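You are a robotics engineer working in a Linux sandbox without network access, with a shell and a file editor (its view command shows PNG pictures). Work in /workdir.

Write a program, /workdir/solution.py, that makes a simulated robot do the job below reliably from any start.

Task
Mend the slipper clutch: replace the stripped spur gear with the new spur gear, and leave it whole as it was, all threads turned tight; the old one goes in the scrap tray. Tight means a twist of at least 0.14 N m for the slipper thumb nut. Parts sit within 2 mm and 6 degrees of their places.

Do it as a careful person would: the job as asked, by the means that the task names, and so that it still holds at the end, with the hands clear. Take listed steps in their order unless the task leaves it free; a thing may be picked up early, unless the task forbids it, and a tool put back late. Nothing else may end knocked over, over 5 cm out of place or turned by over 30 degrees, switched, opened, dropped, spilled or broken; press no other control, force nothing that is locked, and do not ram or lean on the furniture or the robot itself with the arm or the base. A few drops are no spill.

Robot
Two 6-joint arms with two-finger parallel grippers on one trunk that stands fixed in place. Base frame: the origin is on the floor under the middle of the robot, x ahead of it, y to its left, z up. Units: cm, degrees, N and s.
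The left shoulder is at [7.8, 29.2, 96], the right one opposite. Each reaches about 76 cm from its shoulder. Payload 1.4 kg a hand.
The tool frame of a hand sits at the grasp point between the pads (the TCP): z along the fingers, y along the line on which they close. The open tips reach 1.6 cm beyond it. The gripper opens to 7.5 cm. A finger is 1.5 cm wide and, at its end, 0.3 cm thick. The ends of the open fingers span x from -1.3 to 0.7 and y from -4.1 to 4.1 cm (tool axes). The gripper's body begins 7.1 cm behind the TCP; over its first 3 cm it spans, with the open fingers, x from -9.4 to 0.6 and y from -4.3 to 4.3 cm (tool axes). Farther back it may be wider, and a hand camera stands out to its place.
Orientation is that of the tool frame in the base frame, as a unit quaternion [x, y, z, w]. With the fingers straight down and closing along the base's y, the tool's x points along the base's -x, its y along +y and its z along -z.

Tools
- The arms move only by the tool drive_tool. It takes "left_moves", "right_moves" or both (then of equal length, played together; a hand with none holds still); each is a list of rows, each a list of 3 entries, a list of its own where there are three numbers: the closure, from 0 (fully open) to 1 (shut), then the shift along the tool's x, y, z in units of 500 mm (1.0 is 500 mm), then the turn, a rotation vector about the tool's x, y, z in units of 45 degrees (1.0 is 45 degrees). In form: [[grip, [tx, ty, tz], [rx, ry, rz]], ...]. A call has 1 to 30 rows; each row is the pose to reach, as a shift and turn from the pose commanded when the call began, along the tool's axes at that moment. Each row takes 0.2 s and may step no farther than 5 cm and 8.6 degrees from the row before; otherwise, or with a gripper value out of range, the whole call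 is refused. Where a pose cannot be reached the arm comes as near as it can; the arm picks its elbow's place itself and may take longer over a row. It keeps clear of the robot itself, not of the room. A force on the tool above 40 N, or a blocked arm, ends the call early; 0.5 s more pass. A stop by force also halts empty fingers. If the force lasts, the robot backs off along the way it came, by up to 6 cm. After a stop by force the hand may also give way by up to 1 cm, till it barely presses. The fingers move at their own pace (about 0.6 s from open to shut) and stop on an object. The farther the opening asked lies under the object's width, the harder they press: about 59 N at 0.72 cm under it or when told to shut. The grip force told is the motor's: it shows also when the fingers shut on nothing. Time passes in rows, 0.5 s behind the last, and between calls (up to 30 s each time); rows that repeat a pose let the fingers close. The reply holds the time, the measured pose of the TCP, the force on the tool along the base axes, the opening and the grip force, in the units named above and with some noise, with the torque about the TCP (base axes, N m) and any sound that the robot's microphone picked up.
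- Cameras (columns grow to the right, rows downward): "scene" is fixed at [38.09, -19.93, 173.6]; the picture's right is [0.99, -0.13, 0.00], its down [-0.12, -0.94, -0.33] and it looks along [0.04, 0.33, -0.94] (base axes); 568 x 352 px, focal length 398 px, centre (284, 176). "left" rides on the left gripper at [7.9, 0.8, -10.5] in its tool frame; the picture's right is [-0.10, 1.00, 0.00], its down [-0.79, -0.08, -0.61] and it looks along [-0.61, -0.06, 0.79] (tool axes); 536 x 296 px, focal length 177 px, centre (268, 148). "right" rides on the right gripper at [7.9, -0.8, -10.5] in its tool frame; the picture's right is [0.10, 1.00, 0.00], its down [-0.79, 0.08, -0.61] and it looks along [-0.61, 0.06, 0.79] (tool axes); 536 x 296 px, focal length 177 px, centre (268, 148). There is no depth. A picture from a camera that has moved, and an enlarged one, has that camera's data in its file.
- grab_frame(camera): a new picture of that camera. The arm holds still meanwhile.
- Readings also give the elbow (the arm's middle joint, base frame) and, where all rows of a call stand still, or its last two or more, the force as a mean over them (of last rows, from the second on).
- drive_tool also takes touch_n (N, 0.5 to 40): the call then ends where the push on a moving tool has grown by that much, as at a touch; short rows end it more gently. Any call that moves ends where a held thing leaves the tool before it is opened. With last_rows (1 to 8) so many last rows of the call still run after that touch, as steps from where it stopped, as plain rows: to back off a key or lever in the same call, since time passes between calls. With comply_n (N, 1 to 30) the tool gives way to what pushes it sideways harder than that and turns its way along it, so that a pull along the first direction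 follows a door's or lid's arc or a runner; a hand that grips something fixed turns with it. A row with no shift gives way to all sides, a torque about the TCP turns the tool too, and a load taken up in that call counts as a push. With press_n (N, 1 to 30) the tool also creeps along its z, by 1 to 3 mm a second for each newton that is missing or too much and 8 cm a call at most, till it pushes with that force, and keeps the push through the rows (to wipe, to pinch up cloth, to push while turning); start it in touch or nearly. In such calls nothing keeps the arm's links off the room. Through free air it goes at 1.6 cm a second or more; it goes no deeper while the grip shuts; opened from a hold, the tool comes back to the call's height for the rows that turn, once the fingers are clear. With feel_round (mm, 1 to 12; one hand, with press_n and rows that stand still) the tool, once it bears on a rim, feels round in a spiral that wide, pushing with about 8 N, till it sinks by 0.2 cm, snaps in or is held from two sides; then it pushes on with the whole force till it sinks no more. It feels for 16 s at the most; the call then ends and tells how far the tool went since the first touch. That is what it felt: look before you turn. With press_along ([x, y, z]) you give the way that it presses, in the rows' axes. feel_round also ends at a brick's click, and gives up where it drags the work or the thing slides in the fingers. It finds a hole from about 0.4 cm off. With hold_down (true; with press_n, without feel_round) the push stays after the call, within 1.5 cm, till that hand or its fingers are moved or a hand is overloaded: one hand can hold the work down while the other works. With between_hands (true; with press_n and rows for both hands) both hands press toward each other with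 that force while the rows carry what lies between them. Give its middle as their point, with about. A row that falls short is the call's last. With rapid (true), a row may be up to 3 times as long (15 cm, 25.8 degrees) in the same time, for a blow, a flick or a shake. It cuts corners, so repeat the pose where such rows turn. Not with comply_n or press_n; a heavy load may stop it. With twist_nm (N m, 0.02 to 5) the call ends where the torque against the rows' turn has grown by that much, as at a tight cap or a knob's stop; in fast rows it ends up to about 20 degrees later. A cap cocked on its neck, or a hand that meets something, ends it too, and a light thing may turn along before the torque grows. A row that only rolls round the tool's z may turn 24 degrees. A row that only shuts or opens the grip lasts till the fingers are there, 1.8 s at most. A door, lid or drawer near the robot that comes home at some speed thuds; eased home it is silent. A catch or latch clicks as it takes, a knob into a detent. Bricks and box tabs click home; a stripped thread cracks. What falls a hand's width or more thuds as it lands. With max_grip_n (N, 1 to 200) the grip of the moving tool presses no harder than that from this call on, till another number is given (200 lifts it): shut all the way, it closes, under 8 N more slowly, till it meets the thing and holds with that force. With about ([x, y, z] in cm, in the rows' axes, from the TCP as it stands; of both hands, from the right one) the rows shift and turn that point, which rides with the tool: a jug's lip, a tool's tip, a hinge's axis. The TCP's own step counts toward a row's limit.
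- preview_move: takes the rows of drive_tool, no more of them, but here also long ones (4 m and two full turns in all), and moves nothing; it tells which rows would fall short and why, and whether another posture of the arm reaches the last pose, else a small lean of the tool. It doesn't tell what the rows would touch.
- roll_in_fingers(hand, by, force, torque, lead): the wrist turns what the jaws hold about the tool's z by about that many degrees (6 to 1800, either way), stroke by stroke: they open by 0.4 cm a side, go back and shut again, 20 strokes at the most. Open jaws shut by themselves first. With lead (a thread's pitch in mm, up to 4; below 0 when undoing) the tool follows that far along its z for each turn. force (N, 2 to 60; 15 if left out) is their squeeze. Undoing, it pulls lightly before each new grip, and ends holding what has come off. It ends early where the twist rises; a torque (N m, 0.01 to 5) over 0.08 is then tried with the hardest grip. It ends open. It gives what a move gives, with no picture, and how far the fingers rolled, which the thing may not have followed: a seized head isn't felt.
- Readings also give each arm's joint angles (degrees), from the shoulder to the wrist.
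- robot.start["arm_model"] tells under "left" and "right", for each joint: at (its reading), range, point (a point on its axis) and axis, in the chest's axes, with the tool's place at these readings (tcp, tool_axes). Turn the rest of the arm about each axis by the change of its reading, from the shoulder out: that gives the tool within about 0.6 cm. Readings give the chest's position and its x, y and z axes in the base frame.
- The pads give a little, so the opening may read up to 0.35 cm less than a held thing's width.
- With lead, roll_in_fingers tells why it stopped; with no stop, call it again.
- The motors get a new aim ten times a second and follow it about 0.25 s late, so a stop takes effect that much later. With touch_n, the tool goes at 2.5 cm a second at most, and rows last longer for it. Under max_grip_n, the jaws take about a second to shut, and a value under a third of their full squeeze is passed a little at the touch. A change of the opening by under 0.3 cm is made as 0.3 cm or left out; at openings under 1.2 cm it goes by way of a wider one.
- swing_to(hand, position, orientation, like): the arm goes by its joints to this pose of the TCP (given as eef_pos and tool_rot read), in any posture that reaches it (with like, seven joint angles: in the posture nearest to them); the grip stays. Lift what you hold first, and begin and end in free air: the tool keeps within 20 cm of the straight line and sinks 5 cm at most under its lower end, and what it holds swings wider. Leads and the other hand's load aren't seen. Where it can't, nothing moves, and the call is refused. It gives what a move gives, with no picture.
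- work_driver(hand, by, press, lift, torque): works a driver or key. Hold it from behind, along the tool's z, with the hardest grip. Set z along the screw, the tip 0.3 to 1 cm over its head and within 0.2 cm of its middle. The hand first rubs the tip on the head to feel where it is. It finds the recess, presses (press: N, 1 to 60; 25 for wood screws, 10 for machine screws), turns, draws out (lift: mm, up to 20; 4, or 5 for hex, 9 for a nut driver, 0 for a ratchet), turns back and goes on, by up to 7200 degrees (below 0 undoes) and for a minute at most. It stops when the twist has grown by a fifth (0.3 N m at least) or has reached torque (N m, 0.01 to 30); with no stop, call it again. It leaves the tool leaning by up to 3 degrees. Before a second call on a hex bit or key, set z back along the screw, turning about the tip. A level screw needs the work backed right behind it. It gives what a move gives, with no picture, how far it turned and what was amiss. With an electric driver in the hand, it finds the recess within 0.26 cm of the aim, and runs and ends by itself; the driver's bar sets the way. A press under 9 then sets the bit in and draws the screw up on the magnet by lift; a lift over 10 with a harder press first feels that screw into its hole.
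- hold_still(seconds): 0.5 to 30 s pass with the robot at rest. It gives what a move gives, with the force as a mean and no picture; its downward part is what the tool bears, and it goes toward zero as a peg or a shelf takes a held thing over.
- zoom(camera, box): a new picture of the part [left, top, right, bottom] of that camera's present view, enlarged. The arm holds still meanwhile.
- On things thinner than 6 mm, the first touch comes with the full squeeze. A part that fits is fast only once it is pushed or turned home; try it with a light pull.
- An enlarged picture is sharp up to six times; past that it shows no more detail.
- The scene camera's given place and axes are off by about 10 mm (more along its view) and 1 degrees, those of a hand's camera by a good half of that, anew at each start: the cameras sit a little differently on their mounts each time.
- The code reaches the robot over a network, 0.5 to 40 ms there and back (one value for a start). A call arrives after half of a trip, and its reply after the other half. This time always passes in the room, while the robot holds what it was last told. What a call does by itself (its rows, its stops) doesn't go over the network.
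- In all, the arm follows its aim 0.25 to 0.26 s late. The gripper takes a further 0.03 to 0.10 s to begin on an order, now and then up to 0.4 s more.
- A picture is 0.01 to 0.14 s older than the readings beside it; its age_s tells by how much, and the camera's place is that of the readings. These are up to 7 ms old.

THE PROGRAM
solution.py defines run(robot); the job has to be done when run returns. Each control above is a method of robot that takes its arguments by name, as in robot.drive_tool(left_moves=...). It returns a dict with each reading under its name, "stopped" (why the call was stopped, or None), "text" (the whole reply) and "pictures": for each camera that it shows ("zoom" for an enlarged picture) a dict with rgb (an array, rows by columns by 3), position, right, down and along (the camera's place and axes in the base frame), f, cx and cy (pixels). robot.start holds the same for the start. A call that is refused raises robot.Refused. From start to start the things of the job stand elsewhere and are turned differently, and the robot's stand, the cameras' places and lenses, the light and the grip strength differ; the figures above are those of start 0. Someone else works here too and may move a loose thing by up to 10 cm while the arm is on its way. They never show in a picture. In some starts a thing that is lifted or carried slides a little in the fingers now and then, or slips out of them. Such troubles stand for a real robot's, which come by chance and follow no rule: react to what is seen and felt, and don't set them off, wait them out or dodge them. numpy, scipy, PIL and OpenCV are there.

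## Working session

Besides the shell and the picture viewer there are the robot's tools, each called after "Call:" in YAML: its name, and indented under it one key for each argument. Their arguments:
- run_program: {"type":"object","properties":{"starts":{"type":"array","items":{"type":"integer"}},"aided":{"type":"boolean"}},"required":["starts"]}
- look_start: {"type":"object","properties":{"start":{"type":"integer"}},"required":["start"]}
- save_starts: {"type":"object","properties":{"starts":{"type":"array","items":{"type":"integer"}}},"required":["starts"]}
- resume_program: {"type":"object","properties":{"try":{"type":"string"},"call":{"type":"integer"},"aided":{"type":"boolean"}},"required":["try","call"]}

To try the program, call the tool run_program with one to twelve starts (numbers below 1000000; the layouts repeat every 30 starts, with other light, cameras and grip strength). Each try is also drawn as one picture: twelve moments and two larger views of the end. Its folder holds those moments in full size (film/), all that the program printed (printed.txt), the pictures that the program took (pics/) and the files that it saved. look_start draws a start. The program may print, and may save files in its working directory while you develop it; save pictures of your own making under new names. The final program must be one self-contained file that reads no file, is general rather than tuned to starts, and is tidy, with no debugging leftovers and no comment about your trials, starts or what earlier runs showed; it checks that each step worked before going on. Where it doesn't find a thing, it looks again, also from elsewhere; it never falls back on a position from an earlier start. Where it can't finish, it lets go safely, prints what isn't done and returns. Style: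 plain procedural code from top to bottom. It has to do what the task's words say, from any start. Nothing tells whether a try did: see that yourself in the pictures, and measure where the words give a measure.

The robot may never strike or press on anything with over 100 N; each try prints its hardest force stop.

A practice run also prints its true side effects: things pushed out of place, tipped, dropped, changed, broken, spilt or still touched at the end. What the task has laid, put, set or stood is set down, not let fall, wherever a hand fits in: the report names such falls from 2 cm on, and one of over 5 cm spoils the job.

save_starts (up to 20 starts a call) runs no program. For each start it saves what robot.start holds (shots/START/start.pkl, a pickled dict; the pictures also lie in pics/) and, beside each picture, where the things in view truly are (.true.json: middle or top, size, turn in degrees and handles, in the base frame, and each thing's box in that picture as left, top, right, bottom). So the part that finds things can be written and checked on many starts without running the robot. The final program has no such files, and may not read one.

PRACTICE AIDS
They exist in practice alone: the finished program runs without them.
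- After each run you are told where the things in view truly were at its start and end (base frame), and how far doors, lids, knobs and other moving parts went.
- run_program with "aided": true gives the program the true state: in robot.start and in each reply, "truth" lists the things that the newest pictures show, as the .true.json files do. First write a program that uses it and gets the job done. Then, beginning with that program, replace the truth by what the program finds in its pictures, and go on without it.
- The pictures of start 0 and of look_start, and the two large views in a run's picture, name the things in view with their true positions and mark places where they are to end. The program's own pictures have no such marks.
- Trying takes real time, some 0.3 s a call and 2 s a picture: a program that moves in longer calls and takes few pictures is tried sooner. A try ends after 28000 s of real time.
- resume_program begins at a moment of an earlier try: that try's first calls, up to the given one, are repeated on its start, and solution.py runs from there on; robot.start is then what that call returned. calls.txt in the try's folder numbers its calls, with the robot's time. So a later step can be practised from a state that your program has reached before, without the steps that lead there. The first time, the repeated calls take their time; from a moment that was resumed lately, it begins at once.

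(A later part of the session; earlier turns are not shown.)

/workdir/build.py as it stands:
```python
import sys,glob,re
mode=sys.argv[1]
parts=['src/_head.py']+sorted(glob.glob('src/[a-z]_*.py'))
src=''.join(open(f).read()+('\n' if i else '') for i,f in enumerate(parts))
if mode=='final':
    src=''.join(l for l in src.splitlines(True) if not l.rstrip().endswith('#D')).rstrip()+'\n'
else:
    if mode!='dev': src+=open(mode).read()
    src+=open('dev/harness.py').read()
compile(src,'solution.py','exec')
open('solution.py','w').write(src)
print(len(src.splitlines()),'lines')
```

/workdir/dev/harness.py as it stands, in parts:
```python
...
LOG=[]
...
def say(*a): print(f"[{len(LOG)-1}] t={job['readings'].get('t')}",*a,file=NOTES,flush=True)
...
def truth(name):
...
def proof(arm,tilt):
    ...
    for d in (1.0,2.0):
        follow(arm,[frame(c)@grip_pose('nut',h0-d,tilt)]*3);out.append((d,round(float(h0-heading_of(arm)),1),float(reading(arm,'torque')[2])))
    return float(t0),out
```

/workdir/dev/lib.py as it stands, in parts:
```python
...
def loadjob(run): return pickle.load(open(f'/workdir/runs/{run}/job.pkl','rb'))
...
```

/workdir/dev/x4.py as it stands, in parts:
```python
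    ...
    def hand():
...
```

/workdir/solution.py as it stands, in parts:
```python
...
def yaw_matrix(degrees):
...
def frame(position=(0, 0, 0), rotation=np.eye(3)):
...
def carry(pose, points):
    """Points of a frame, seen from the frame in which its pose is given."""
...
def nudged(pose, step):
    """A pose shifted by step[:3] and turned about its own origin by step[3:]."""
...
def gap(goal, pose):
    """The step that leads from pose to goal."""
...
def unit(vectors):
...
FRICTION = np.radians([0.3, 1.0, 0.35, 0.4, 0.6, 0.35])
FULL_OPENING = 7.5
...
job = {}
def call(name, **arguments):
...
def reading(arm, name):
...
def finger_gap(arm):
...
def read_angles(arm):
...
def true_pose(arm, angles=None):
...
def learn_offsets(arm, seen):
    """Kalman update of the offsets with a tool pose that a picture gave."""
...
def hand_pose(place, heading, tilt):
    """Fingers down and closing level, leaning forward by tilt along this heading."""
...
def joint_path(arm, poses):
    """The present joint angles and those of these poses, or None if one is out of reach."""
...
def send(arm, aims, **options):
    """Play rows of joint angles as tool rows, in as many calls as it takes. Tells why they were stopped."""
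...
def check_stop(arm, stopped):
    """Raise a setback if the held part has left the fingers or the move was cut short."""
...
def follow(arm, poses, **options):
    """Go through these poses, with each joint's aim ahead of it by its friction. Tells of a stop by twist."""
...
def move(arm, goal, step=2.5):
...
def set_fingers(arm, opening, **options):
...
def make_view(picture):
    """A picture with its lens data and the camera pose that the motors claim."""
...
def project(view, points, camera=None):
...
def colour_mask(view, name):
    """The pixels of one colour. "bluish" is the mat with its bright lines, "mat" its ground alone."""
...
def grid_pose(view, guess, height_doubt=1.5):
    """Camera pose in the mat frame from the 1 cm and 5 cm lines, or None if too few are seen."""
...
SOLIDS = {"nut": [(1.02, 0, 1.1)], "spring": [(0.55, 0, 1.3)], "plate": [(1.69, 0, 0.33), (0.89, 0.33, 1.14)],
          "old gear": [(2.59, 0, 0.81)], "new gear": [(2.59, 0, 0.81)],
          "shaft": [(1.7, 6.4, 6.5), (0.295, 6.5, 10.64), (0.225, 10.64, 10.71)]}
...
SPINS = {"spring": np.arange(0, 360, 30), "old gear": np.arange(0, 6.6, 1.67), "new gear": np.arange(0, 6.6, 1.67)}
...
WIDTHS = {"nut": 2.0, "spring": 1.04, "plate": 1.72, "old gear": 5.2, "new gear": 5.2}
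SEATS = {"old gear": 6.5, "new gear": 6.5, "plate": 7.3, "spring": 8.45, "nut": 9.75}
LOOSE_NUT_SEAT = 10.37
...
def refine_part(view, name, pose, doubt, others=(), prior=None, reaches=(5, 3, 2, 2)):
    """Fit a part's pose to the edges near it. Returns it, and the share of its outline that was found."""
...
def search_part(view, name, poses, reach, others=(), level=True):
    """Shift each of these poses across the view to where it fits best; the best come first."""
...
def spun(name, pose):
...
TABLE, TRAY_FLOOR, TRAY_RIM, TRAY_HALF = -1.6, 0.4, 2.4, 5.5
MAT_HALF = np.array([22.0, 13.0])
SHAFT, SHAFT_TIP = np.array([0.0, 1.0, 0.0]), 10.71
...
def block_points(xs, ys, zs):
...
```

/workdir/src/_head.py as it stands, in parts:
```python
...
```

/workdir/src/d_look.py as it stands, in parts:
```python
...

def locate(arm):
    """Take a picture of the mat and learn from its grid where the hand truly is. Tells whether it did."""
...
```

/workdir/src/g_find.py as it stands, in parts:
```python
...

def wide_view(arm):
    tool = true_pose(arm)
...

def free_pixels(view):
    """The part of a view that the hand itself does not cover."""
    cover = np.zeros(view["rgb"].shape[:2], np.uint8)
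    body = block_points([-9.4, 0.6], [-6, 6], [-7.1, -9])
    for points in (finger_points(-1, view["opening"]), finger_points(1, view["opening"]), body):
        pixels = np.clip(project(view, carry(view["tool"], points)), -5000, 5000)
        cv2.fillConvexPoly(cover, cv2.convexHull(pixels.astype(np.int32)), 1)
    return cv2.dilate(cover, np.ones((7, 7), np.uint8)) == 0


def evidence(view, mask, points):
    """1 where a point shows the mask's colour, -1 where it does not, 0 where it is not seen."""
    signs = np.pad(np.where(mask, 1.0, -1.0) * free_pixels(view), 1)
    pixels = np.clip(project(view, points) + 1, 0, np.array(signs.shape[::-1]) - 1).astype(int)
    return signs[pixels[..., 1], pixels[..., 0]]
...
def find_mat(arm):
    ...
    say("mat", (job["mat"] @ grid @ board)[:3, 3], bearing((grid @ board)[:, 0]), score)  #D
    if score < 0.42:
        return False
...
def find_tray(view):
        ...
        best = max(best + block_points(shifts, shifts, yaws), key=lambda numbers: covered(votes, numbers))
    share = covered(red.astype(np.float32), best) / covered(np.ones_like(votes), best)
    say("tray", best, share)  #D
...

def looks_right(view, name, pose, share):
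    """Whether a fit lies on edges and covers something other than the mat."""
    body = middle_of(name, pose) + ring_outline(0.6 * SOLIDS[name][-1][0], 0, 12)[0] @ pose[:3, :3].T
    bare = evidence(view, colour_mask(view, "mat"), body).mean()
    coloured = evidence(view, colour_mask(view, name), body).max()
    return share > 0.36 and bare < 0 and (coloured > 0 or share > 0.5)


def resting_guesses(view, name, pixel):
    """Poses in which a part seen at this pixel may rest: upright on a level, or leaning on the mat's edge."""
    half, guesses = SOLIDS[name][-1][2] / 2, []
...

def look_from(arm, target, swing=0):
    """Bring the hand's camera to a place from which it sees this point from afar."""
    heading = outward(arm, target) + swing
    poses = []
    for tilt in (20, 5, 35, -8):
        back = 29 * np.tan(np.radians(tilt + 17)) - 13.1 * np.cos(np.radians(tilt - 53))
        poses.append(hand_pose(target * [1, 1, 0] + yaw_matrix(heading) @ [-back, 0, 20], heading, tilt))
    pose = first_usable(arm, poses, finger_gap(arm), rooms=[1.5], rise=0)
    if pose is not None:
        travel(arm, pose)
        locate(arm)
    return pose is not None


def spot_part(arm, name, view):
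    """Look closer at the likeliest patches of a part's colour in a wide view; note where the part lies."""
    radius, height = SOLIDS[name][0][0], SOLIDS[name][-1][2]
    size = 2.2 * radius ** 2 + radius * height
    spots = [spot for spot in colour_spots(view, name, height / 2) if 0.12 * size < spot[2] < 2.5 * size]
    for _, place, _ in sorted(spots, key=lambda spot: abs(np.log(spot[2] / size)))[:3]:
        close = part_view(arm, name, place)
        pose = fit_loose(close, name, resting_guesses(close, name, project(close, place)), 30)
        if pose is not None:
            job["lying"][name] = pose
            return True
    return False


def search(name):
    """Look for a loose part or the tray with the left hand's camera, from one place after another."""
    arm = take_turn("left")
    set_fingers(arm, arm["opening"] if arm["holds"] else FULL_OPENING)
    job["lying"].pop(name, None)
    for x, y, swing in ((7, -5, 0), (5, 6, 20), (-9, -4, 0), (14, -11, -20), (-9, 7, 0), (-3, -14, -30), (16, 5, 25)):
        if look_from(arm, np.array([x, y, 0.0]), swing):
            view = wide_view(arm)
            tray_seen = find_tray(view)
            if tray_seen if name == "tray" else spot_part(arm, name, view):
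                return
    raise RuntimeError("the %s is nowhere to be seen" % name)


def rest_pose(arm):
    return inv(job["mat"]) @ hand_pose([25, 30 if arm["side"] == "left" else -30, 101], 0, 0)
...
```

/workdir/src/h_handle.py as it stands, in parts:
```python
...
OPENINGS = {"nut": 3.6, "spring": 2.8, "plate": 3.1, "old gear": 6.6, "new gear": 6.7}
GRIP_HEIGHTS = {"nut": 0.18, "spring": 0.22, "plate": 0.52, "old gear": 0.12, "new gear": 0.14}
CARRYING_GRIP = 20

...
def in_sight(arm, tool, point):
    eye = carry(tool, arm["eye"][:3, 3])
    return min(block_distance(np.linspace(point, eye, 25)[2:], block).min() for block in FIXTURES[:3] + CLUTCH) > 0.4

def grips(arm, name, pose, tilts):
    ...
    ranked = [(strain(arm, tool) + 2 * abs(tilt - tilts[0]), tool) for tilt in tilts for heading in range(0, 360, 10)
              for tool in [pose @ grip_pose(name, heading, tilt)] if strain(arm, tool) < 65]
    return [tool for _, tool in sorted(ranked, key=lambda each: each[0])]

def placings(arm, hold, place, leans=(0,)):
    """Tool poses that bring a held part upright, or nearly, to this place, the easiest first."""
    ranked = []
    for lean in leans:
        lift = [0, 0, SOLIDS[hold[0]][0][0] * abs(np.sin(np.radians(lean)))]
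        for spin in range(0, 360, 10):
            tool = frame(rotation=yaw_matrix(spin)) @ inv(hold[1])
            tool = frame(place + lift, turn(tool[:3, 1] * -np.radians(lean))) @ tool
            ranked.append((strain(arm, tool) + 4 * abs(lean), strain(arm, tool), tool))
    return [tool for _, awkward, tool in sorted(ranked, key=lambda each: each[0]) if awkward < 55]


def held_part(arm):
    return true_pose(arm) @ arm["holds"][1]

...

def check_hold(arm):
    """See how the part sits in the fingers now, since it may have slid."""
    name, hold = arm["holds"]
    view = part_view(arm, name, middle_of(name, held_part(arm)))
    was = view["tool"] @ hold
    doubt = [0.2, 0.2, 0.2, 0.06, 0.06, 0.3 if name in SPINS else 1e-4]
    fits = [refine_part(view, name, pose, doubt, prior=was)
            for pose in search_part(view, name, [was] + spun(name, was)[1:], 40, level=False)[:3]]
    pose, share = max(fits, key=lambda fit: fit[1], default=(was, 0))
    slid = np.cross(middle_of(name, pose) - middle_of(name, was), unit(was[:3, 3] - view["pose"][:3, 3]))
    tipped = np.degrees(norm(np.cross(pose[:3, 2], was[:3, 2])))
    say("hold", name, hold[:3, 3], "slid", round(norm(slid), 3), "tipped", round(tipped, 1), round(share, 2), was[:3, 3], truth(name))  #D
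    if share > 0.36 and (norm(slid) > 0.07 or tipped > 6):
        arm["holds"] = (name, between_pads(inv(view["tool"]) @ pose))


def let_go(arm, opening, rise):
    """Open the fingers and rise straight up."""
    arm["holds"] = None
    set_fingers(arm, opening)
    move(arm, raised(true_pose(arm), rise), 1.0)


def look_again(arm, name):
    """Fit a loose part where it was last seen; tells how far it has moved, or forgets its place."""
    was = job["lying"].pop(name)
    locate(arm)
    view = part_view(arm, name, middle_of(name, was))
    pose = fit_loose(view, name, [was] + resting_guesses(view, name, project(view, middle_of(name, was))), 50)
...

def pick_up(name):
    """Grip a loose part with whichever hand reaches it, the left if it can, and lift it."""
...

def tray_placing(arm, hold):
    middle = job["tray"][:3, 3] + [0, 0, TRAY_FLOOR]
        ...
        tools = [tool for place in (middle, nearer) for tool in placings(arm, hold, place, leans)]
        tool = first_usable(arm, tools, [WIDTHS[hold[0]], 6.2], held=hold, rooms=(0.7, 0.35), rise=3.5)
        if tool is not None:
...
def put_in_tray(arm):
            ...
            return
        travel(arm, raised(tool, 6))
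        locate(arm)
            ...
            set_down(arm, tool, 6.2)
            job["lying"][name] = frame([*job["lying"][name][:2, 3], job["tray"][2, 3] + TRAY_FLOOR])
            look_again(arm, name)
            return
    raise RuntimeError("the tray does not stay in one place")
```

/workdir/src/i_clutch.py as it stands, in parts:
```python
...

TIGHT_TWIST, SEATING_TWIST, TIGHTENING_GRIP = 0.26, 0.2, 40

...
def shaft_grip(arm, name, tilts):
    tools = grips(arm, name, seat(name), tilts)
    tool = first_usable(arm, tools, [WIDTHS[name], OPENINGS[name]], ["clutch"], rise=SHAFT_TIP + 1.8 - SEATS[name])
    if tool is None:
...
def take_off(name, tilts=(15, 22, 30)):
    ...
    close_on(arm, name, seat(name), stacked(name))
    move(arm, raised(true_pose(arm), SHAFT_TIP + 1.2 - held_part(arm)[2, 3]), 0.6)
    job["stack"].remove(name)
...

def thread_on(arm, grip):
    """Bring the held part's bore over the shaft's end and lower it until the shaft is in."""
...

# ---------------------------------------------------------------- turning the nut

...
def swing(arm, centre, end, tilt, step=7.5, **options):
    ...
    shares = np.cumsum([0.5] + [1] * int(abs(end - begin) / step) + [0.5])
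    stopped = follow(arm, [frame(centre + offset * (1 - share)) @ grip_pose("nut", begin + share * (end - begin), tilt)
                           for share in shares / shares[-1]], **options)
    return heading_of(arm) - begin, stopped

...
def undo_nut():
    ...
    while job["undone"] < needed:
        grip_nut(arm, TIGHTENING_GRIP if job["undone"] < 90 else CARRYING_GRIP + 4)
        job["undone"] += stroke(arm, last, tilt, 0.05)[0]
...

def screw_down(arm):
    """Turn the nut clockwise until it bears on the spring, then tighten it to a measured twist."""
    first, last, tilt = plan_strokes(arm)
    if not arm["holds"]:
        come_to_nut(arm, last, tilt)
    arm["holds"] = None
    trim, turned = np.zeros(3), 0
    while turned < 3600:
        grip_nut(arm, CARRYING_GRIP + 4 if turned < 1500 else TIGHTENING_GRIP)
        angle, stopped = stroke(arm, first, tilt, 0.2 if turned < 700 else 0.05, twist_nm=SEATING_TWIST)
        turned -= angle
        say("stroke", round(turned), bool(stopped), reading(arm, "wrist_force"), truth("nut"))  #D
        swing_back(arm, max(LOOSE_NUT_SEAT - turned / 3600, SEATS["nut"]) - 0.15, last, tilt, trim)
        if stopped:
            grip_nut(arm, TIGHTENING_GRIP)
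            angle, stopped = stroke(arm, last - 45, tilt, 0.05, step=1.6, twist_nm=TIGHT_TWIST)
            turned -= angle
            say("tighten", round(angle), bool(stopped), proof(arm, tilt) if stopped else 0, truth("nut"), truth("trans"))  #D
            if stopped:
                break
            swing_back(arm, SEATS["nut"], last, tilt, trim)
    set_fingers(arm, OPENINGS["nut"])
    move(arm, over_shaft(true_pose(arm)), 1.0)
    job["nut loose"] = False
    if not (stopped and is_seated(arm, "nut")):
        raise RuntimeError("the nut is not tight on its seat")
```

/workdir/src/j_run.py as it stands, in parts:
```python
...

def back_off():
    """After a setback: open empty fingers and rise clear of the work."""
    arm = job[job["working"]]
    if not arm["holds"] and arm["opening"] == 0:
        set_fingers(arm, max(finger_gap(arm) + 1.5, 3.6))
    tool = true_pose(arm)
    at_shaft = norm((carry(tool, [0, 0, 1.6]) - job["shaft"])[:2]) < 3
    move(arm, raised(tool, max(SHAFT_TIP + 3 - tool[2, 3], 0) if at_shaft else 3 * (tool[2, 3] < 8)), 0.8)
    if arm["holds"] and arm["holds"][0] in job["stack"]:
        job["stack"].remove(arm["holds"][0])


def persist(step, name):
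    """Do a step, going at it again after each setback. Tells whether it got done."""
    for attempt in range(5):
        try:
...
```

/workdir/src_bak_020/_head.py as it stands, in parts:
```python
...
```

```bash
cd /workdir && python3 - <<'EOF'
def sub(p,pairs):
    s=open(p).read()
    for a,b in pairs:
        assert a in s,(p,a)
        s=s.replace(a,b)
    open(p,'w').write(s)
def cut(p,a,b,new):
    s=open(p).read();i=s.index(a);j=s.index(b,i) if b else len(s)
    open(p,'w').write(s[:i]+new+s[j:])

cut('src/d_look.py','def locate(',None,'''def placed(arm, view):
    """Add to a fresh view of a hand's camera where the camera, the hand and its load are."""
    tool = true_pose(arm)
    view.update(pose=tool @ arm["eye"], tool=tool, opening=finger_gap(arm), load=arm["holds"])
    job.setdefault("views", {})[len(LOG) - 1] = {k: view[k] for k in ("pose", "tool", "opening", "load")}  #D
    return view


def locate(arm):
    """Take a picture of the mat and learn from its grid where the hand truly is. Returns the view."""
    view = enlarged(arm, UPPER_MIDDLE, 2)
    pose = grid_pose(view, true_pose(arm) @ arm["eye"], height_doubt(arm))
    say("locate", arm["side"], None if pose is None else gap(pose @ inv(arm["eye"]), true_pose(arm)) * [1, 1, 1, 57, 57, 57])  #D
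    if pose is not None:
        learn_offsets(arm, pose @ inv(arm["eye"]))
        job.setdefault("looks", []).append((arm["side"], read_angles(arm), pose @ inv(arm["eye"]), len(job.get("moves", []))))  #D
    return placed(arm, view)


def close_view(arm, point, times):
    """An enlarged picture of a point of the mat frame."""
    return placed(arm, enlarged(arm, pixel_of(arm, carry(inv(true_pose(arm)), point)), times))


def wide_view(arm):
    return placed(arm, make_view(call("grab_frame", camera=arm["side"])["pictures"][arm["side"]]))
''')
cut('src/g_find.py','def wide_view(','def evidence(','''def free_pixels(view):
    """The part of a view that the hand and its load do not cover."""
    cover = np.zeros(view["rgb"].shape[:2], np.uint8)
    shapes = [finger_points(-1, view["opening"]), finger_points(1, view["opening"]),
              block_points([-9.4, 0.6], [-6, 6], [-7.1, -9])]
    if view["load"]:
        shapes.append(carry(view["load"][1], 1.1 * part_points(view["load"][0])))
    for points in shapes:
        pixels = np.clip(project(view, carry(view["tool"], points)), -5000, 5000)
        cv2.fillConvexPoly(cover, cv2.convexHull(pixels.astype(np.int32)), 1)
    return cv2.dilate(cover, np.ones((7, 7), np.uint8)) == 0


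''')
sub('src/g_find.py',[("score < 0.42","score < 0.34"),
 ("covered(np.ones_like(votes), best)","(covered(free.astype(np.float32), best) + 1)"),
 ("rooms=[1.5], rise=0)","rooms=[1.5], lift=0)")])
cut('src/g_find.py','def looks_right(','def resting_guesses(','''def looks_right(view, name, pose, share):
    """Whether a fit lies on edges, shows the part's colour and hides the mat; glare may spoil one of these."""
    radius, _, height = SOLIDS[name][-1]
    body = carry(pose, np.vstack([ring_outline(0.6 * radius, height / 2, 12)[0], ring_outline(0.9 * radius, height / 4, 12)[0]]))
    covering = evidence(view, colour_mask(view, "mat"), body).mean() < 0
    coloured = np.mean(evidence(view, colour_mask(view, name), body) > 0) > 0.1
    return share > 0.36 and sum([share > 0.5, covering, coloured]) > 1


''')
cut('src/g_find.py','def look_from(','def rest_pose(','''def look_from(arm, target, swing=0):
    """Bring the hand's camera to a place from which it sees this point from afar. Returns its view, or None."""
    heading = outward(arm, target) + swing
    poses = []
    for tilt in (20, 5, 35, -8):
        back = 29 * np.tan(np.radians(tilt + 17)) - 13.1 * np.cos(np.radians(tilt - 53))
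        poses.append(hand_pose(target * [1, 1, 0] + yaw_matrix(heading) @ [-back, 0, 20], heading, tilt))
    pose = first_usable(arm, poses, finger_gap(arm), rooms=[1.5], lift=0)
    if pose is None:
        return None
    travel(arm, pose)
    return locate(arm)


def spot_part(arm, name, views):
    """Look closer at the likeliest patches of a part's colour in these views; note where the part lies."""
    radius, height = SOLIDS[name][0][0], SOLIDS[name][-1][2]
    size, tried = 2.2 * radius ** 2 + radius * height, []
    spots = [spot for view in views for spot in colour_spots(view, name, height / 2) if 0.06 * size < spot[2] < 2.5 * size]
    for _, place, _ in sorted(spots, key=lambda spot: abs(np.log(spot[2] / size))):
        if len(tried) < 3 and all(norm(place - other) > 1 for other in tried):
            tried.append(place)
            close = part_view(arm, name, place)
            pose = fit_loose(close, name, resting_guesses(close, name, project(close, place)), 40)
            if pose is not None:
                job["lying"][name] = pose
                return True
    return False


def search(name):
    """Look for a loose part or the tray with the left hand's camera, from one place after another."""
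    arm = take_turn("left")
    set_fingers(arm, arm["opening"] if arm["holds"] else FULL_OPENING)
    job["lying"].pop(name, None)
    for x, y, swing in ((7, -5, 0), (-9, 7, 0), (5, 6, 20), (-9, -4, 0), (14, -11, -20), (-3, -14, -30), (16, 5, 25)):
        nearer = look_from(arm, np.array([x, y, 0.0]), swing)
        if nearer:
            wide = wide_view(arm)
            tray_seen = find_tray(wide)
            if tray_seen if name == "tray" else spot_part(arm, name, [nearer, wide]):
                return
    raise RuntimeError("the %s is nowhere to be seen" % name)


''')

p='src/h_handle.py'
sub(p,[('"spring": 0.22, "plate": 0.52','"spring": 0.35, "plate": 0.45'),("CARRYING_GRIP = 20","CARRYING_GRIP = 45"),
 ("FIXTURES[:3] + CLUTCH) > 0.4","TRANSMISSION + clutch_blocks()) > 0.4"),("strain(arm, tool) < 65]","strain(arm, tool) < 85]"),
 ("rooms=(0.7, 0.35), rise=3.5)","rooms=(0.7, 0.35), lift=3.5)")])
cut(p,'def check_hold(','def look_again(','''def check_hold(arm):
    """See how the part sits in the fingers now, since it may have slid or tipped."""
    name, hold = arm["holds"]
    view = part_view(arm, name, middle_of(name, held_part(arm)))
    was = view["tool"] @ hold
    doubt = [0.2, 0.2, 0.2, 0.06, 0.06, 0.3 if name in SPINS else 1e-4]
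    pose, share = was, 0
    for tips in ([0], [-8, 8, -17, 17, -27, 27]):
        starts = [start for tip in np.radians(tips)
                  for start in spun(name, nudged(was, np.r_[0, 0, 0, view["tool"][:3, 1] * tip]))]
        if share < 0.5:
            fits = [refine_part(view, name, start, doubt, prior=frame(was[:3, 3], start[:3, :3]))
                    for start in search_part(view, name, starts, 40, level=False)[:3]]
            pose, share = max([(pose, share)] + fits, key=lambda fit: fit[1] + 0.08 * (fit[0] is pose))
    slid = np.cross(middle_of(name, pose) - middle_of(name, was), unit(was[:3, 3] - view["pose"][:3, 3]))
    tipped = np.degrees(norm(np.cross(pose[:3, 2], was[:3, 2])))
    say("hold", name, hold[:3, 3], "slid", round(norm(slid), 3), "tipped", round(tipped, 1), round(share, 2), was[:3, 3], truth(name))  #D
    if share > 0.36 and (norm(slid) > 0.05 or tipped > 5):
        arm["holds"] = (name, between_pads(inv(view["tool"]) @ pose))


''')
cut(p,'def pick_up(','def tray_placing(','''def plan_pick(name):
    """A hand, its pose and its opening for a loose part: the left hand and in sight of its camera if it can be."""
    pose = job["lying"][name]
    for arm in (job["left"], job["right"]):
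        tools = grips(arm, name, pose, (15, 25, 5, 33, -5))
        sighted = [tool for tool in tools if in_sight(arm, tool, middle_of(name, pose))]
        for choice, opening in ((sighted, OPENINGS[name]), (tools, OPENINGS[name]), (tools, WIDTHS[name] + 0.9)):
            tool = first_usable(arm, choice, [WIDTHS[name], opening], [name], rooms=(0.9, 0.5, 0.2))
            if tool is not None:
                return arm, tool, opening
    raise RuntimeError("no hand can get at the %s" % name)


def pick_up(name):
    """Grip a loose part where it lies now, and lift it."""
    for _ in range(4):
        if name not in job["lying"]:
            search(name)
        pose = job["lying"][name]
        arm, tool, opening = plan_pick(name)
        take_turn(arm["side"])
        set_fingers(arm, opening)
        travel(arm, raised(tool, 3))
        locate(arm)
        if not in_sight(arm, tool, middle_of(name, pose)) or look_again(arm, name) < 0.6:
            shift = job["lying"][name][:3, 3] - pose[:3, 3]
            approach(arm, frame(shift) @ tool, 1.8, 0.2)
            close_on(arm, name, job["lying"].pop(name))
            rise(arm, 3, 0.8)
            check_hold(arm)
            return arm
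    raise RuntimeError("the %s does not stay in one place" % name)


def set_down(arm, tool, opening):
    """Lower the held part until it rests, let go of it and see that it lies there."""
    name, hold = arm["holds"]
    goal = tool @ hold
    travel(arm, raised(tool, 2.2))
    locate(arm)
    check_hold(arm)
    tool = goal @ inv(arm["holds"][1])
    for depth in (0.1, 0.35, 0.6):
        move(arm, raised(tool, -depth), 0.4)
        if held_part(arm)[2, 3] < goal[2, 3] + 0.12:
            break
    place = held_part(arm)[:3, 3]
    job["lying"][name] = frame(place - [0, 0, floor_distance(place)])
    say("down", name, held_part(arm)[:3, 3], goal[:3, 3], truth(name))  #D
    relax(arm)
    arm["holds"] = None
    set_fingers(arm, opening)
    rise(arm, 3)
    locate(arm)
    look_again(arm, name)


def park(arm):
    """Stand the held part on a free place of the mat that the left hand can take it from."""
    name, left = arm["holds"][0], job["left"]
    places = block_points(np.arange(-19, 15, 1.5), np.arange(-10.5, 11, 1.5), [0])
    radius = SOLIDS[name][0][0]
    room = np.minimum(obstacle_distance(places) - radius, np.min(MAT_HALF - np.abs(places[:, :2]), 1) - radius + 1.5)
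    span = norm((carry(job["mat"], places) - left["points"][0])[:, :2], axis=1)
    cost = 3 * np.maximum(4 - room, 0) + 0.5 * np.abs(span - 40) + 0.2 * norm(places - SHAFT, axis=1)
    handy = []
    for number in np.argsort(cost):
        place = places[number]
        easy = frame(place) @ grip_pose(name, outward(left, place), 15)
        if (room[number] > 1.2 and in_sight(left, easy, place) and reaches(left, [easy, raised(easy, 3)])
                and clearance(left, [easy], OPENINGS[name]) > 0.8):
            handy.append(place)
    for leans in ([0], [-10, 10], [-20, 20], [-30, 30]):
        for place in handy[:8] + handy[8::4]:
            tools = placings(arm, arm["holds"], place, leans)[:8]
            tool = first_usable(arm, tools, [WIDTHS[name], OPENINGS[name]], held=arm["holds"], rooms=[0.8])
            if tool is not None:
                set_down(arm, tool, OPENINGS[name])
                return
    raise RuntimeError("no free place for the %s" % name)


''')
sub(p,[('''    was = job["lying"].pop(name)
    locate(arm)
''','''    was = job["lying"].pop(name)
'''),("travel(arm, raised(tool, 6))","travel(arm, raised(tool, 3.5))"),
('''            job["lying"][name] = frame([*job["lying"][name][:2, 3], job["tray"][2, 3] + TRAY_FLOOR])
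            look_again(arm, name)
''','')])

p='src/i_clutch.py'
sub(p,[("TIGHT_TWIST, SEATING_TWIST, TIGHTENING_GRIP = 0.26, 0.2, 40","SEATING_TWIST, TIGHT_TWISTS = 0.17, (0.26, 0.23, 0.2, 0.18)\nSPINNING_GRIP, FULL_GRIP = 24, 200\nWRIST = np.array([0, 0, 0, 1, 1, 0])"),
 ('["clutch"], rise=SHAFT_TIP + 1.8','["clutch"], lift=SHAFT_TIP + 1.8'),
 ('move(arm, raised(true_pose(arm), SHAFT_TIP + 1.2 - held_part(arm)[2, 3]), 0.6)','rise(arm, SHAFT_TIP + 1.2 - held_part(arm)[2, 3], 0.6)'),
 ('''    stopped = follow(arm, [frame(centre + offset * (1 - share)) @ grip_pose("nut", begin + share * (end - begin), tilt)
                           for share in shares / shares[-1]], **options)
''','''    poses = [frame(centre + offset * (1 - share)) @ grip_pose("nut", begin + share * (end - begin), tilt)
             for share in shares / shares[-1]]
    stopped = drive(arm, joint_path(arm, poses), **options)
'''),
 ('grip_nut(arm, TIGHTENING_GRIP if job["undone"] < 90 else CARRYING_GRIP + 4)','grip_nut(arm, FULL_GRIP if job["undone"] < 90 else SPINNING_GRIP)')])
cut(p,'def thread_on(','# ---------------------------------------------------------------- turning the nut','''def lowering_angles(arm, goal):
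    """Joint angles that bring the held part's foot to this point by the shoulder and the wrist alone."""
    angles, foot, moving = read_angles(arm), arm["holds"][1][:3, 3], [1, 3, 4]
    for _ in range(3):
        here = carry(true_pose(arm, angles), foot)
        slopes = [(carry(true_pose(arm, angles + 1e-3 * axis), foot) - here) / 1e-3 for axis in np.eye(6)[moving]]
        angles[moving] += np.linalg.solve(np.transpose(slopes), goal - here)
    return angles


def line_up(arm, goal):
    """Trim the wrist, run-up by run-up, until the shoulder alone will lower the held part onto this point."""
    lead = FRICTION * 0.75
    for _ in range(6):
        locate(arm)
        wanted, now = lowering_angles(arm, goal), read_angles(arm)
        off = WRIST * np.abs(wanted - now) > 0.0027
        say("line", (wanted - now)[3:5] * 18)  #D
        if not off.any():
            return
        aim = np.where(off, wanted + lead - DROOP, arm["aim"])
        back = aim - off * (2 * FRICTION + 0.016)
        check_stop(arm, send(arm, [back, back, aim, aim]))
        lead += 0.5 * off * (wanted - read_angles(arm))


def plunge(arm, goal, depth):
    """Lower the held part by the shoulder alone; no other joint can then slip and lead it astray."""
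    resting = np.where(WRIST, read_angles(arm) - DROOP, arm["aim"])
    low = resting.copy()
    low[1] = lowering_angles(arm, goal - [0, 0, depth])[1] + FRICTION[1] - DROOP[1]
    check_stop(arm, send(arm, np.linspace(resting, low, 6)))


def rub(arm):
    """Circle the wrist a little, so that a bore that rests on the shaft's rim finds its way."""
    middle, turns = arm["aim"], np.arange(24) / 8
    aims = [middle + (FRICTION + 0.004 * (turn_ + 0.5)) * [0, 0, 0, np.cos(2 * np.pi * turn_), np.sin(2 * np.pi * turn_), 0]
            for turn_ in turns]
    check_stop(arm, send(arm, aims + [middle]))


def has_entered(arm):
    name = arm["holds"][0]
    locate(arm)
    check_hold(arm)
    say("plunge", held_part(arm)[:3, 3] - job["shaft"] - [0, 0, SHAFT_TIP], reading(arm, "wrist_force"), truth(name))  #D
    return held_part(arm)[2, 3] < SHAFT_TIP - min(0.3, 0.55 * (SHAFT_TIP - seat(name)[2, 3]))


def shaft_placing(arm):
    """How the held part is best turned on the shaft, or None if it sits too badly in the hand."""
    name, hold = arm["holds"]
    tool = first_usable(arm, placings(arm, arm["holds"], seat(name)[:3, 3]), [WIDTHS[name], OPENINGS[name]],
                        ["clutch"], lift=SHAFT_TIP + 2.6 - SEATS[name])
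    return None if tool is None else (tool @ hold)[:3, :3]


def put_on(arm):
    """Bring the held part's bore over the shaft's end and slide it down to its seat; the fingers keep hold."""
    name = arm["holds"][0]

    def tool_at(height):
        return frame(job["shaft"] + [0, 0, height], upright) @ inv(arm["holds"][1])

    for _ in range(4):
        upright, hold = shaft_placing(arm), arm["holds"][1]
        if upright is None:
            park(arm)
            raise RuntimeError("the %s needs a better grip" % name)
        travel(arm, tool_at(SHAFT_TIP + 2.6))
        view = shaft_view(arm, 9.5)
        check_hold(arm)
        find_shaft(arm, view)
        if norm(gap(arm["holds"][1], hold)[3:]) > 0.1 and lean_of(held_part(arm)) > 5:
            continue
        move(arm, tool_at(SHAFT_TIP + 0.55), 0.45)
        relax(arm)
        mouth = job["shaft"] + [0, 0, SHAFT_TIP - 0.05]
        line_up(arm, mouth)
        plunge(arm, mouth, 0.7)
        entered = has_entered(arm)
        if not entered:
            rub(arm)
        if entered or has_entered(arm):
            job["stack"].append(name)
            for depth in (0.15, 0.4):
                if held_part(arm)[2, 3] > seat(name)[2, 3] + 0.12:
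                    move(arm, tool_at(seat(name)[2, 3] - depth), 0.4)
            relax(arm)
            say("seated", name, held_part(arm)[:3, 3], truth(name), truth("trans"))  #D
            return
        rise(arm, 1.5, 0.6)
    raise RuntimeError("the %s does not go on the shaft" % name)


''')
cut(p,'def screw_down(',None,'''def screw_down(arm):
    """Turn the nut clockwise until it bears on the spring, then tighten it to a measured twist."""
    first, last, tilt = plan_strokes(arm)
    if not arm["holds"]:
        come_to_nut(arm, last, tilt)
    arm["holds"] = None
    trim, turned, stopped = np.zeros(3), 0, None
    while turned < 3200 and not stopped:
        grip_nut(arm, SPINNING_GRIP if turned < 1500 else CARRYING_GRIP)
        angle, stopped = stroke(arm, first, tilt, 0.2 if turned < 700 else 0.05, twist_nm=SEATING_TWIST)
        turned -= angle
        say("stroke", round(turned), bool(stopped), reading(arm, "torque")[2], truth("nut"))  #D
        swing_back(arm, max(LOOSE_NUT_SEAT - turned / 3600, SEATS["nut"]) - 0.1, last, tilt, trim)
    for twist in TIGHT_TWISTS:
        grip_nut(arm, FULL_GRIP)
        angle, stopped = stroke(arm, last - 60, tilt, 0.05, step=2.0, twist_nm=twist)
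        say("tighten", twist, round(angle), bool(stopped), proof(arm, tilt) if stopped else 0, truth("nut"), truth("trans"))  #D
        if stopped:
            break
        swing_back(arm, SEATS["nut"], last, tilt, trim)
    set_fingers(arm, OPENINGS["nut"])
    move(arm, over_shaft(true_pose(arm)), 1.0)
    job["nut loose"] = False
    if not (stopped and is_seated(arm, "nut")):
        raise RuntimeError("the nut is not tight on its seat")
    print("The nut holds against a twist of %.2f N m." % twist)
''')
p='src/j_run.py'
cut(p,'def back_off(','def persist(','''def back_off():
    """After a setback: open empty fingers and rise clear of the work."""
    arm = job[job["working"]]
    if not arm["holds"] and arm["opening"] == 0:
        set_fingers(arm, max(finger_gap(arm) + 1.5, 3.6))
    tool = true_pose(arm)
    at_shaft = norm((carry(tool, [0, 0, 1.6]) - job["shaft"])[:2]) < 3
    height = SHAFT_TIP + 3.5 - tool[2, 3] if at_shaft else 5.5 - tool[2, 3]
    if height > 0.5:
        rise(arm, height, 0.8)
    if arm["holds"] and arm["holds"][0] in job["stack"]:
        job["stack"].remove(arm["holds"][0])


''')
sub(p,[('''    arm = job[job["working"]]
    if arm["holds"]:
        park(arm)''','''    arm = job[job["working"]]
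    back_off()
    if arm["holds"]:
        park(arm)'''),('''            back_off()
            break''','''            break''')])
sub('dev/harness.py',[("follow(arm,[frame(c)@grip_pose('nut',h0-d,tilt)]*3)","drive(arm,joint_path(arm,[frame(c)@grip_pose('nut',h0-d,tilt)]*3))")])
EOF
python3 build.py dev && python3 -m pyflakes solution.py 2>&1 | head
cat > dev/stub.py <<'EOF'
exec(open('/workdir/dev/lib.py').read())
def restore(run):
    job.clear();job.update(loadjob(run))
    class R:
        Refused=RuntimeError
        def preview_move(s,**k): return {'text':''}
    job['robot']=R()
EOF
cat > /tmp/a.py <<'EOF'
exec(open('dev/stub.py').read())
import time
restore('020_start4')
arm=job['left'];print(arm['holds'],job['lying'].keys(),job['stack'],carry(inv(job['mat']),arm['points'][0]))
def set_down(arm,tool,o): print('down',(tool@arm['holds'][1])[:3,3],lean_of(tool@arm['holds'][1]),np.degrees(reaching_angles(arm,tool)))
t=time.time();park(arm);print(time.time()-t)
restore('020_start22');t=time.time()
a,tool,o=plan_pick('nut');print(a['side'],tool[:3,3],o,np.degrees(reaching_angles(a,tool)),in_sight(a,tool,job['lying']['nut'][:3,3]),clearance(a,[tool],o,['nut']),time.time()-t)
EOF
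python3 /tmp/a.py
```

```text
1809 lines
python3.13: No module named pyflakes
('nut', array([[-0.838, -0.483, -0.255,  0.271],
       [-0.499,  0.866, -0.   ,  0.   ],
       [ 0.221,  0.127, -0.967,  1.354],
       [ 0.   ,  0.   ,  0.   ,  1.   ]])) dict_keys(['new gear']) ['old gear', 'plate', 'spring'] [-36.332 -20.838  15.31 ]
down [-10.      9.      0.177] 9.999999999999975 [  0.185  36.617 106.653  14.395  90.507   7.626]
2.4329206943511963
left [-1.124  6.643  1.826] 3.6 [ 6.9   59.465 61.271 64.089 91.554  3.361] True 0.24857247635023016 0.7718760967254639
```

```bash
cd /workdir && cat > dev/ed.py <<'EOF'
def sub(p,pairs):
    s=open(p).read()
    for a,b in pairs:
        assert a in s,(p,a)
        s=s.replace(a,b)
    open(p,'w').write(s)
def cut(p,a,b,new):
    s=open(p).read();i=s.index(a);j=s.index(b,i) if b else len(s)
    open(p,'w').write(s[:i]+new+s[j:])
EOF
python3 - <<'EOF'
exec(open('dev/ed.py').read())
cut('src/h_handle.py','def placings(','def held_part(','''def placings(arm, hold, place, leans=(0,)):
    """Tool poses that bring a held part upright, or nearly, until it or a fingertip rests at this place's level."""
    ranked = []
    body = np.vstack([carry(hold[1], part_points(hold[0])), finger_points(1, WIDTHS[hold[0]]) - [0, 0, 0.1]])
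    for lean in leans:
        tool = inv(hold[1])
        tool = frame(rotation=turn(tool[:3, 1] * -np.radians(lean))) @ tool
        for spin in range(0, 360, 10):
            pose = frame(place - [0, 0, carry(tool, body)[:, 2].min()], yaw_matrix(spin)) @ tool
            ranked.append((strain(arm, pose) + 4 * abs(lean), strain(arm, pose), pose))
    return [pose for _, awkward, pose in sorted(ranked, key=lambda each: each[0]) if awkward < 55]


''')
EOF
cat > /tmp/a.py <<'EOF'
exec(open('dev/stub.py').read())
import time
restore('020_start4')
arm=job['left']
def set_down(arm,tool,o): print('down',(tool@arm['holds'][1])[:3,3],lean_of(tool@arm['holds'][1]),np.degrees(reaching_angles(arm,tool)))
t=time.time();park(arm);print(time.time()-t)
for run,name,stack in (('020_start22','nut',['new gear','plate','spring']),('020_start4','spring',['new gear','plate']),('020_start8','plate',['new gear']),('020_start8','new gear',[])):
    restore(run);job['stack']=stack
    print(run,name,carry(inv(job['mat']),job['left']['points'][0]))
    for y in np.arange(12,-13,-2.):
        row=''
        for x in np.arange(-21,22,2.):
            job['lying']={}
            if obstacle_distance(np.array([x,y,0.]))<SOLIDS[name][0][0]+0.2 or floor_distance(np.array([x,y,0.]))<-0.1: row+='#';continue
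            job['lying']={name:frame([x,y,0])}
            try:
                a,tool,o=plan_pick(name);row+=('.' if in_sight(a,tool,np.array([x,y,.5])) else 'b') if a['side']=='left' else 'R'
            except RuntimeError: row+='X'
        print(row,flush=True)
EOF
time python3 /tmp/a.py
```

```text
down [-10.      9.      0.225] 0.0 [-0.287 42.237 93.769 31.817 86.918 -2.175]
0.9289841651916504
020_start22 nut [-35.64  -19.044  15.31 ]
.....................X
.....................X
..#...................
.......bbb.bb.........
......########........
..#..##########.......
..#..##########.......
.....X########........
................######
R.#............#######
RR#.......#...########
RRR...........########
RRR............#######
020_start4 spring [-36.332 -20.838  15.31 ]
..................XXXX
..................XXXX
..#.......b....X#####X
.......bb.bbb..#######
......########X#######
.....#########XX######
.....#########XX######
......########..######
................##RRXX
......................
..........#...#.......
......................
......................
020_start8 plate [-45.091 -21.722  15.31 ]
................XXXXXX
..##...........#######
..##...........#######
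.......###bbbX.#######
.....#########X#######
..##.#################
..##.#################
.....#########b#######
.......###......#####X
..##................RR
..##......##.###....RR
..........##..#.....RR
....................RR
020_start8 new gear [-45.091 -21.722  15.31 ]
...........XXXXXXXXXXX
.###...........#######
.###......b.bb.#######
..##..########X#######
..#..#################
.#####################
.#####################
..#..#################
..#...########.#######
.###......##..#.....RR
.###.....###.###....RR
..#......###.###....RR
....................RR
real	8m55.047s
user	8m54.391s
sys	0m0.071s
```

```bash
cd /workdir && python3 build.py dev
```

```text
1810 lines
```

Call:
run_program:
  starts: [8]
  aided: true

```text
start 8: the program ran to its end; ended at 764 s after 480 calls; force stops 0; side effects: none; picture: runs/024_start8/film.png
truly, at the start (base frame, cm): new spur gear middle [46.0, -0.7, 76.9], turned -140.0 degrees; outer slipper plate middle [52.1, 13.2, 84.5], turned -45.0 degrees; slipper thumb nut middle [52.1, 13.2, 86.9], turned -45.0 degrees; stripped spur gear middle [52.1, 13.2, 83.5], turned -45.0 degrees; scrap tray top [64.1, 4.0, 77.0], turned -45.0 degrees; transmission middle [50.4, 14.9, 81.9], turned -45.0 degrees; repair board middle [51.4, 12.5, 76.2], turned -45.0 degrees
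truly, at the end (base frame, cm): new spur gear middle [52.1, 13.2, 83.5], turned -160.0 degrees; outer slipper plate middle [52.1, 13.2, 84.5], turned -46.0 degrees; slipper spring middle [52.1, 13.3, 85.7], turned -54.0 degrees; slipper thumb nut middle [52.1, 13.2, 86.9], turned -15.0 degrees; stripped spur gear middle [64.2, 4.0, 77.4], turned -35.0 degrees; scrap tray top [64.1, 4.0, 77.0], turned -45.0 degrees; transmission middle [50.4, 15.0, 81.9], turned -45.0 degrees; repair board middle [51.4, 12.5, 76.2], turned -45.0 degrees
Setback: the tray does not stay in one place
The nut holds against a twist of 0.26 N m.
```

```bash
cd /workdir; cut -c1-170 runs/024_start8/notes.txt | grep -vE 'locate|back |stroke|on shaft|grip fit' | sed 's/^\[[0-9]*\] t=[0-9.]* //'
```

```text
===== find the transmission and the new gear
eye left [ 1.038  0.027 -0.377  0.001  0.001  0.002] 0.9714285714285714
mat [52.959 12.565 76.6  ] -45.90356867963824 0.4921874999999999
tray [15.247  2.546 13.   ] 0.7804610318331505
loose new gear [  5.565 -12.973  -0.067] 38.1 0.95 <new gear [5.52, -13.15, 0.3] y-140 t38>
===== take off the thumb nut
approach 0 [ 0.179 -0.153  0.068]
approach 0 [0.208 0.143 0.217]
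approach 1 [-0.088  0.061 -0.106]
closed nut 1.91 <nut [-0.0, 0.99, 10.9] y21 t0>
hold nut [0.199 0.    1.908] slid 0.005 tipped 1.0 0.89 [-0.111  1.09  11.531] <nut [-0.07, 1.06, 12.0] y21 t0>
hold nut [0.199 0.    1.908] slid 0.008 tipped 0.2 0.82 [-7.129 -8.91   2.206] <nut [-7.14, -8.84, 2.8] y11 t0>
down nut [-7.133 -9.035 -0.047] [-7. -9.  0.] <nut [-7.14, -8.98, 0.6] y11 t0>
loose nut [-7.128 -8.989  0.   ] 0.0 0.8 <nut [-7.14, -8.98, 0.5] y11 t0>
===== take off the spring
approach 0 [0.051 0.151 0.194]
closed spring 1.04 <spring [0.07, 0.92, 9.2] y-44 t0>
hold spring [0.001 0.    1.885] slid 0.026 tipped 0.8 0.76 [ 0.057  1.12  11.871] <spring [0.14, 0.99, 12.4] y-44 t0>
hold spring [0.001 0.    1.885] slid 0.011 tipped 0.7 0.65 [-11.356   7.172   2.39 ] <spring [-11.38, 7.14, 3.1] y-32 t0>
down spring [-11.676   7.567   0.017] [-11.5   7.5   0. ] <spring [-11.67, 7.57, 0.7] y-32 t0>
loose spring [-11.725   7.477   0.   ] 0.0 0.84 <spring [-11.74, 7.5, 0.6] y-32 t0>
===== take off the outer plate
approach 0 [ 0.156 -0.079  0.074]
closed plate 1.65 <plate [-0.0, 0.99, 7.9] y-43 t0>
hold plate [-0.058 -0.     2.197] slid 0.017 tipped 1.2 0.73 [-0.01   1.125 11.633] <plate [-0.0, 0.99, 12.1] y-43 t1>
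hold plate [-0.058 -0.     2.197] slid 0.032 tipped 0.6 0.68 [-11.513  -6.022   2.263] <plate [-11.6, -6.08, 2.9] y-53 t0>
down plate [-11.617  -6.029  -0.   ] [-11.5  -6.    0. ] <plate [-11.74, -6.08, 0.6] y-53 t0>
loose plate [-11.648  -6.111  -0.   ] 0.0 0.74 <plate [-11.74, -6.08, 0.6] y-53 t0>
===== put the stripped gear in the scrap tray
approach 0 [-0.036  0.082 -0.054]
closed old gear 5.16 <old gear [-0.0, 0.99, 6.9] y-45 t1>
hold old gear [ 0.124 -0.     2.018] slid 0.007 tipped 0.8 0.72 [-0.008  1.143 11.696] <old gear [-0.0, 0.99, 12.1] y-45 t1>
tray [15.581  3.33   1.   ] 0.6486752683935783
tray [13.406  2.323 -1.   ] 0.6224244505494505
tray [ 11.648   5.052 -32.   ] 0.5975135237733701
SETBACK the tray does not stay in one place <old gear [12.59, 2.12, 4.7] y-44 t1>
tray [10.51 -2.63 23.  ] 0.37574222151848624
tray [13.523  3.219 40.   ] 0.6669329073482428
tray [15.401  3.241 -1.   ] 0.7639504662895583
tray [15.829  3.418  0.   ] 0.7348333218303541
hold old gear [ 0.124 -0.     2.018] slid 0.009 tipped 1.0 0.71 [14.781  3.336  2.103] <old gear [14.71, 3.25, 2.5] y-35 t9>
down old gear [15.274  3.101  0.728] [15.401  3.241  0.846] <old gear [15.13, 3.11, 1.2] y-35 t8>
loose old gear [15.061  3.021  0.4  ] 0.0 0.73 <old gear [15.06, 3.04, 0.8] y-35 t0>
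===== put on the new gear
travel 7 0.21 0.2
loose new gear [  5.526 -13.07   -0.082] 36.3 0.95 <new gear [5.52, -13.29, 0.3] y-140 t36>
approach 0 [ 0.198 -0.098 -0.263]
approach 1 [-0.012  0.068 -0.271]
approach 2 [-0.294  0.17  -0.24 ]
closed new gear 5.19 <new gear [5.59, -13.51, 0.2] y-141 t33>
hold new gear [ 0.179 -0.     2.054] slid 0.095 tipped 3.5 0.88 [  5.452 -12.952   2.55 ] <new gear [5.44, -13.51, 2.9] y-141 t33>
hold new gear [ 0.158 -0.     1.933] slid 0.003 tipped 2.7 0.94 [-0.102  0.556 12.925] <new gear [-0.14, 0.57, 13.3] y-158 t3>
line [-0.186  0.015]
line [0.227 0.005]
line [-0.087  0.008]
line [-0.094  0.009]
line [0.118 0.02 ]
line [-0.018  0.03 ]
hold new gear [ 0.158 -0.     1.933] slid 0.002 tipped 2.7 0.96 [-0.023  0.964 10.155] <new gear [-0.0, 0.99, 10.6] y-158 t3>
plunge [-0.021 -0.042 -0.555] [-1.1  0.9  0.8] <new gear [-0.0, 0.99, 10.6] y-158 t3>
seated new gear [0.064 0.931 6.484] <new gear [-0.0, 0.99, 6.9] y-159 t2> <trans [-2.4, 0.99, 5.3] y-45 t0>
===== put the outer plate back
loose plate [-11.65   -6.111  -0.001] 0.0 0.72 <plate [-11.74, -6.08, 0.6] y-53 t0>
approach 0 [ 0.138 -0.003  0.053]
closed plate 1.65 <plate [-11.67, -6.15, 0.6] y-54 t0>
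hold plate [0.092 0.    2.215] slid 0.025 tipped 1.4 0.73 [-11.589  -6.017   2.97 ] <plate [-11.67, -6.15, 3.5] y-54 t0>
hold plate [0.092 0.    2.215] slid 0.012 tipped 0.6 0.75 [ 0.108  0.663 13.254] <plate [0.07, 0.64, 13.9] y-44 t0>
line [-0.166 -0.102]
line [0.082 0.078]
line [-0.103 -0.076]
line [ 0.019 -0.066]
line [ 0.008 -0.082]
line [ 0.01  -0.096]
hold plate [0.092 0.    2.215] slid 0.013 tipped 0.6 0.75 [ 0.098  1.129 10.548] <plate [0.0, 1.13, 11.2] y-44 t1>
plunge [ 0.115  0.14  -0.162] [-3.5  2.  -0.3] <plate [0.0, 1.13, 11.2] y-44 t1>
hold plate [0.092 0.    2.215] slid 0.028 tipped 0.7 0.7 [0.07  1.03  9.935] <plate [-0.0, 0.99, 10.5] y-44 t1>
plunge [ 0.087  0.041 -0.775] [-5.9  3.1 -1.1] <plate [-0.0, 0.99, 10.5] y-44 t1>
seated plate [0.154 1.043 7.378] <plate [-0.0, 0.99, 7.9] y-44 t0> <trans [-2.4, 0.99, 5.3] y-45 t0>
===== put the spring back
loose spring [-11.724   7.477   0.   ] 0.0 0.84 <spring [-11.74, 7.5, 0.6] y-32 t0>
approach 0 [ 0.09   0.001 -0.215]
approach 1 [0.019 0.051 0.196]
closed spring 1.04 <spring [-11.74, 7.5, 0.7] y-33 t0>
hold spring [ 0.063 -0.     1.849] slid 0.013 tipped 0.5 0.63 [-11.919   7.506   2.872] <spring [-11.88, 7.5, 3.4] y-33 t0>
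hold spring [ 0.063 -0.     1.849] slid 0.022 tipped 1.6 0.74 [-0.203  1.154 13.172] <spring [-0.21, 1.2, 13.8] y-52 t0>
line [-0.094  0.047]
line [-0.006  0.057]
line [-0.065  0.001]
line [-0.092 -0.028]
line [ 0.085 -0.051]
line [0.179 0.001]
hold spring [ 0.063 -0.     1.849] slid 0.013 tipped 1.4 0.75 [ 0.27   1.132 10.691] <spring [0.28, 1.13, 11.4] y-53 t1>
plunge [ 0.259  0.126 -0.019] [-3.8  1.9  0. ] <spring [0.28, 1.13, 11.4] y-53 t1>
hold spring [ 0.063 -0.     1.849] slid 0.014 tipped 1.4 0.75 [ 0.354  1.269 10.704] <spring [0.42, 1.27, 11.4] y-53 t1>
plunge [ 0.343  0.264 -0.006] [ 3.8 -1.9  1.7] <spring [0.42, 1.27, 11.4] y-53 t1>
hold spring [ 0.063 -0.     1.849] slid 0.016 tipped 1.4 0.73 [ 0.029  0.978 12.985] <spring [0.07, 1.06, 13.7] y-53 t1>
line [-0.16   0.233]
line [ 0.178 -0.064]
line [ 0.022 -0.053]
line [-0.03   0.078]
line [-0.052 -0.012]
line [ 0.029 -0.019]
hold spring [ 0.063 -0.     1.849] slid 0.011 tipped 1.4 0.68 [-0.104  0.967  9.99 ] <spring [-0.0, 0.99, 10.6] y-53 t1>
plunge [-0.026  0.001 -0.72 ] [-10.    3.6  -1.2] <spring [-0.0, 0.99, 10.6] y-53 t1>
seated spring [0.063 0.98  8.567] <spring [0.0, 1.13, 9.2] y-53 t1> <trans [-2.4, 0.99, 5.3] y-45 t0>
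===== screw the thumb nut tight
loose nut [-7.129 -8.995  0.   ] 0.0 0.83 <nut [-7.14, -8.98, 0.5] y11 t0>
approach 0 [0.069 0.111 0.154]
closed nut 1.91 <nut [-7.07, -9.05, 0.6] y11 t0>
hold nut [-0.123  0.     1.78 ] slid 0.002 tipped 0.2 0.92 [-6.981 -8.95   2.976] <nut [-7.07, -9.05, 3.5] y11 t0>
hold nut [-0.123  0.     1.78 ] slid 0.004 tipped 0.5 0.93 [ 0.134  0.956 13.212] <nut [0.07, 0.92, 13.8] y20 t1>
line [-0.09  -0.113]
line [0.162 0.116]
line [ 0.077 -0.028]
line [ 0.025 -0.091]
line [-0.066 -0.092]
line [-0.032 -0.019]
hold nut [-0.123  0.     1.78 ] slid 0.002 tipped 0.8 0.94 [ 0.059  1.014 10.319] <nut [-0.0, 0.99, 10.9] y21 t0>
plunge [-0.004  0.003 -0.391] [-4.3  0.9  0.4] <nut [-0.0, 0.99, 10.9] y21 t0>
seated nut [ 0.067  1.027 10.387] <nut [-0.0, 0.99, 10.9] y21 t0> <trans [-2.4, 0.99, 5.4] y-45 t0>
tighten 0.26 -2 True (0.07, [(1.0, 0.1, 0.11), (2.0, 0.8, 0.17)]) <nut [-0.07, 1.06, 10.3] y-15 t0> <trans [-2.47, 1.06, 5.4] y-45 t0>
```

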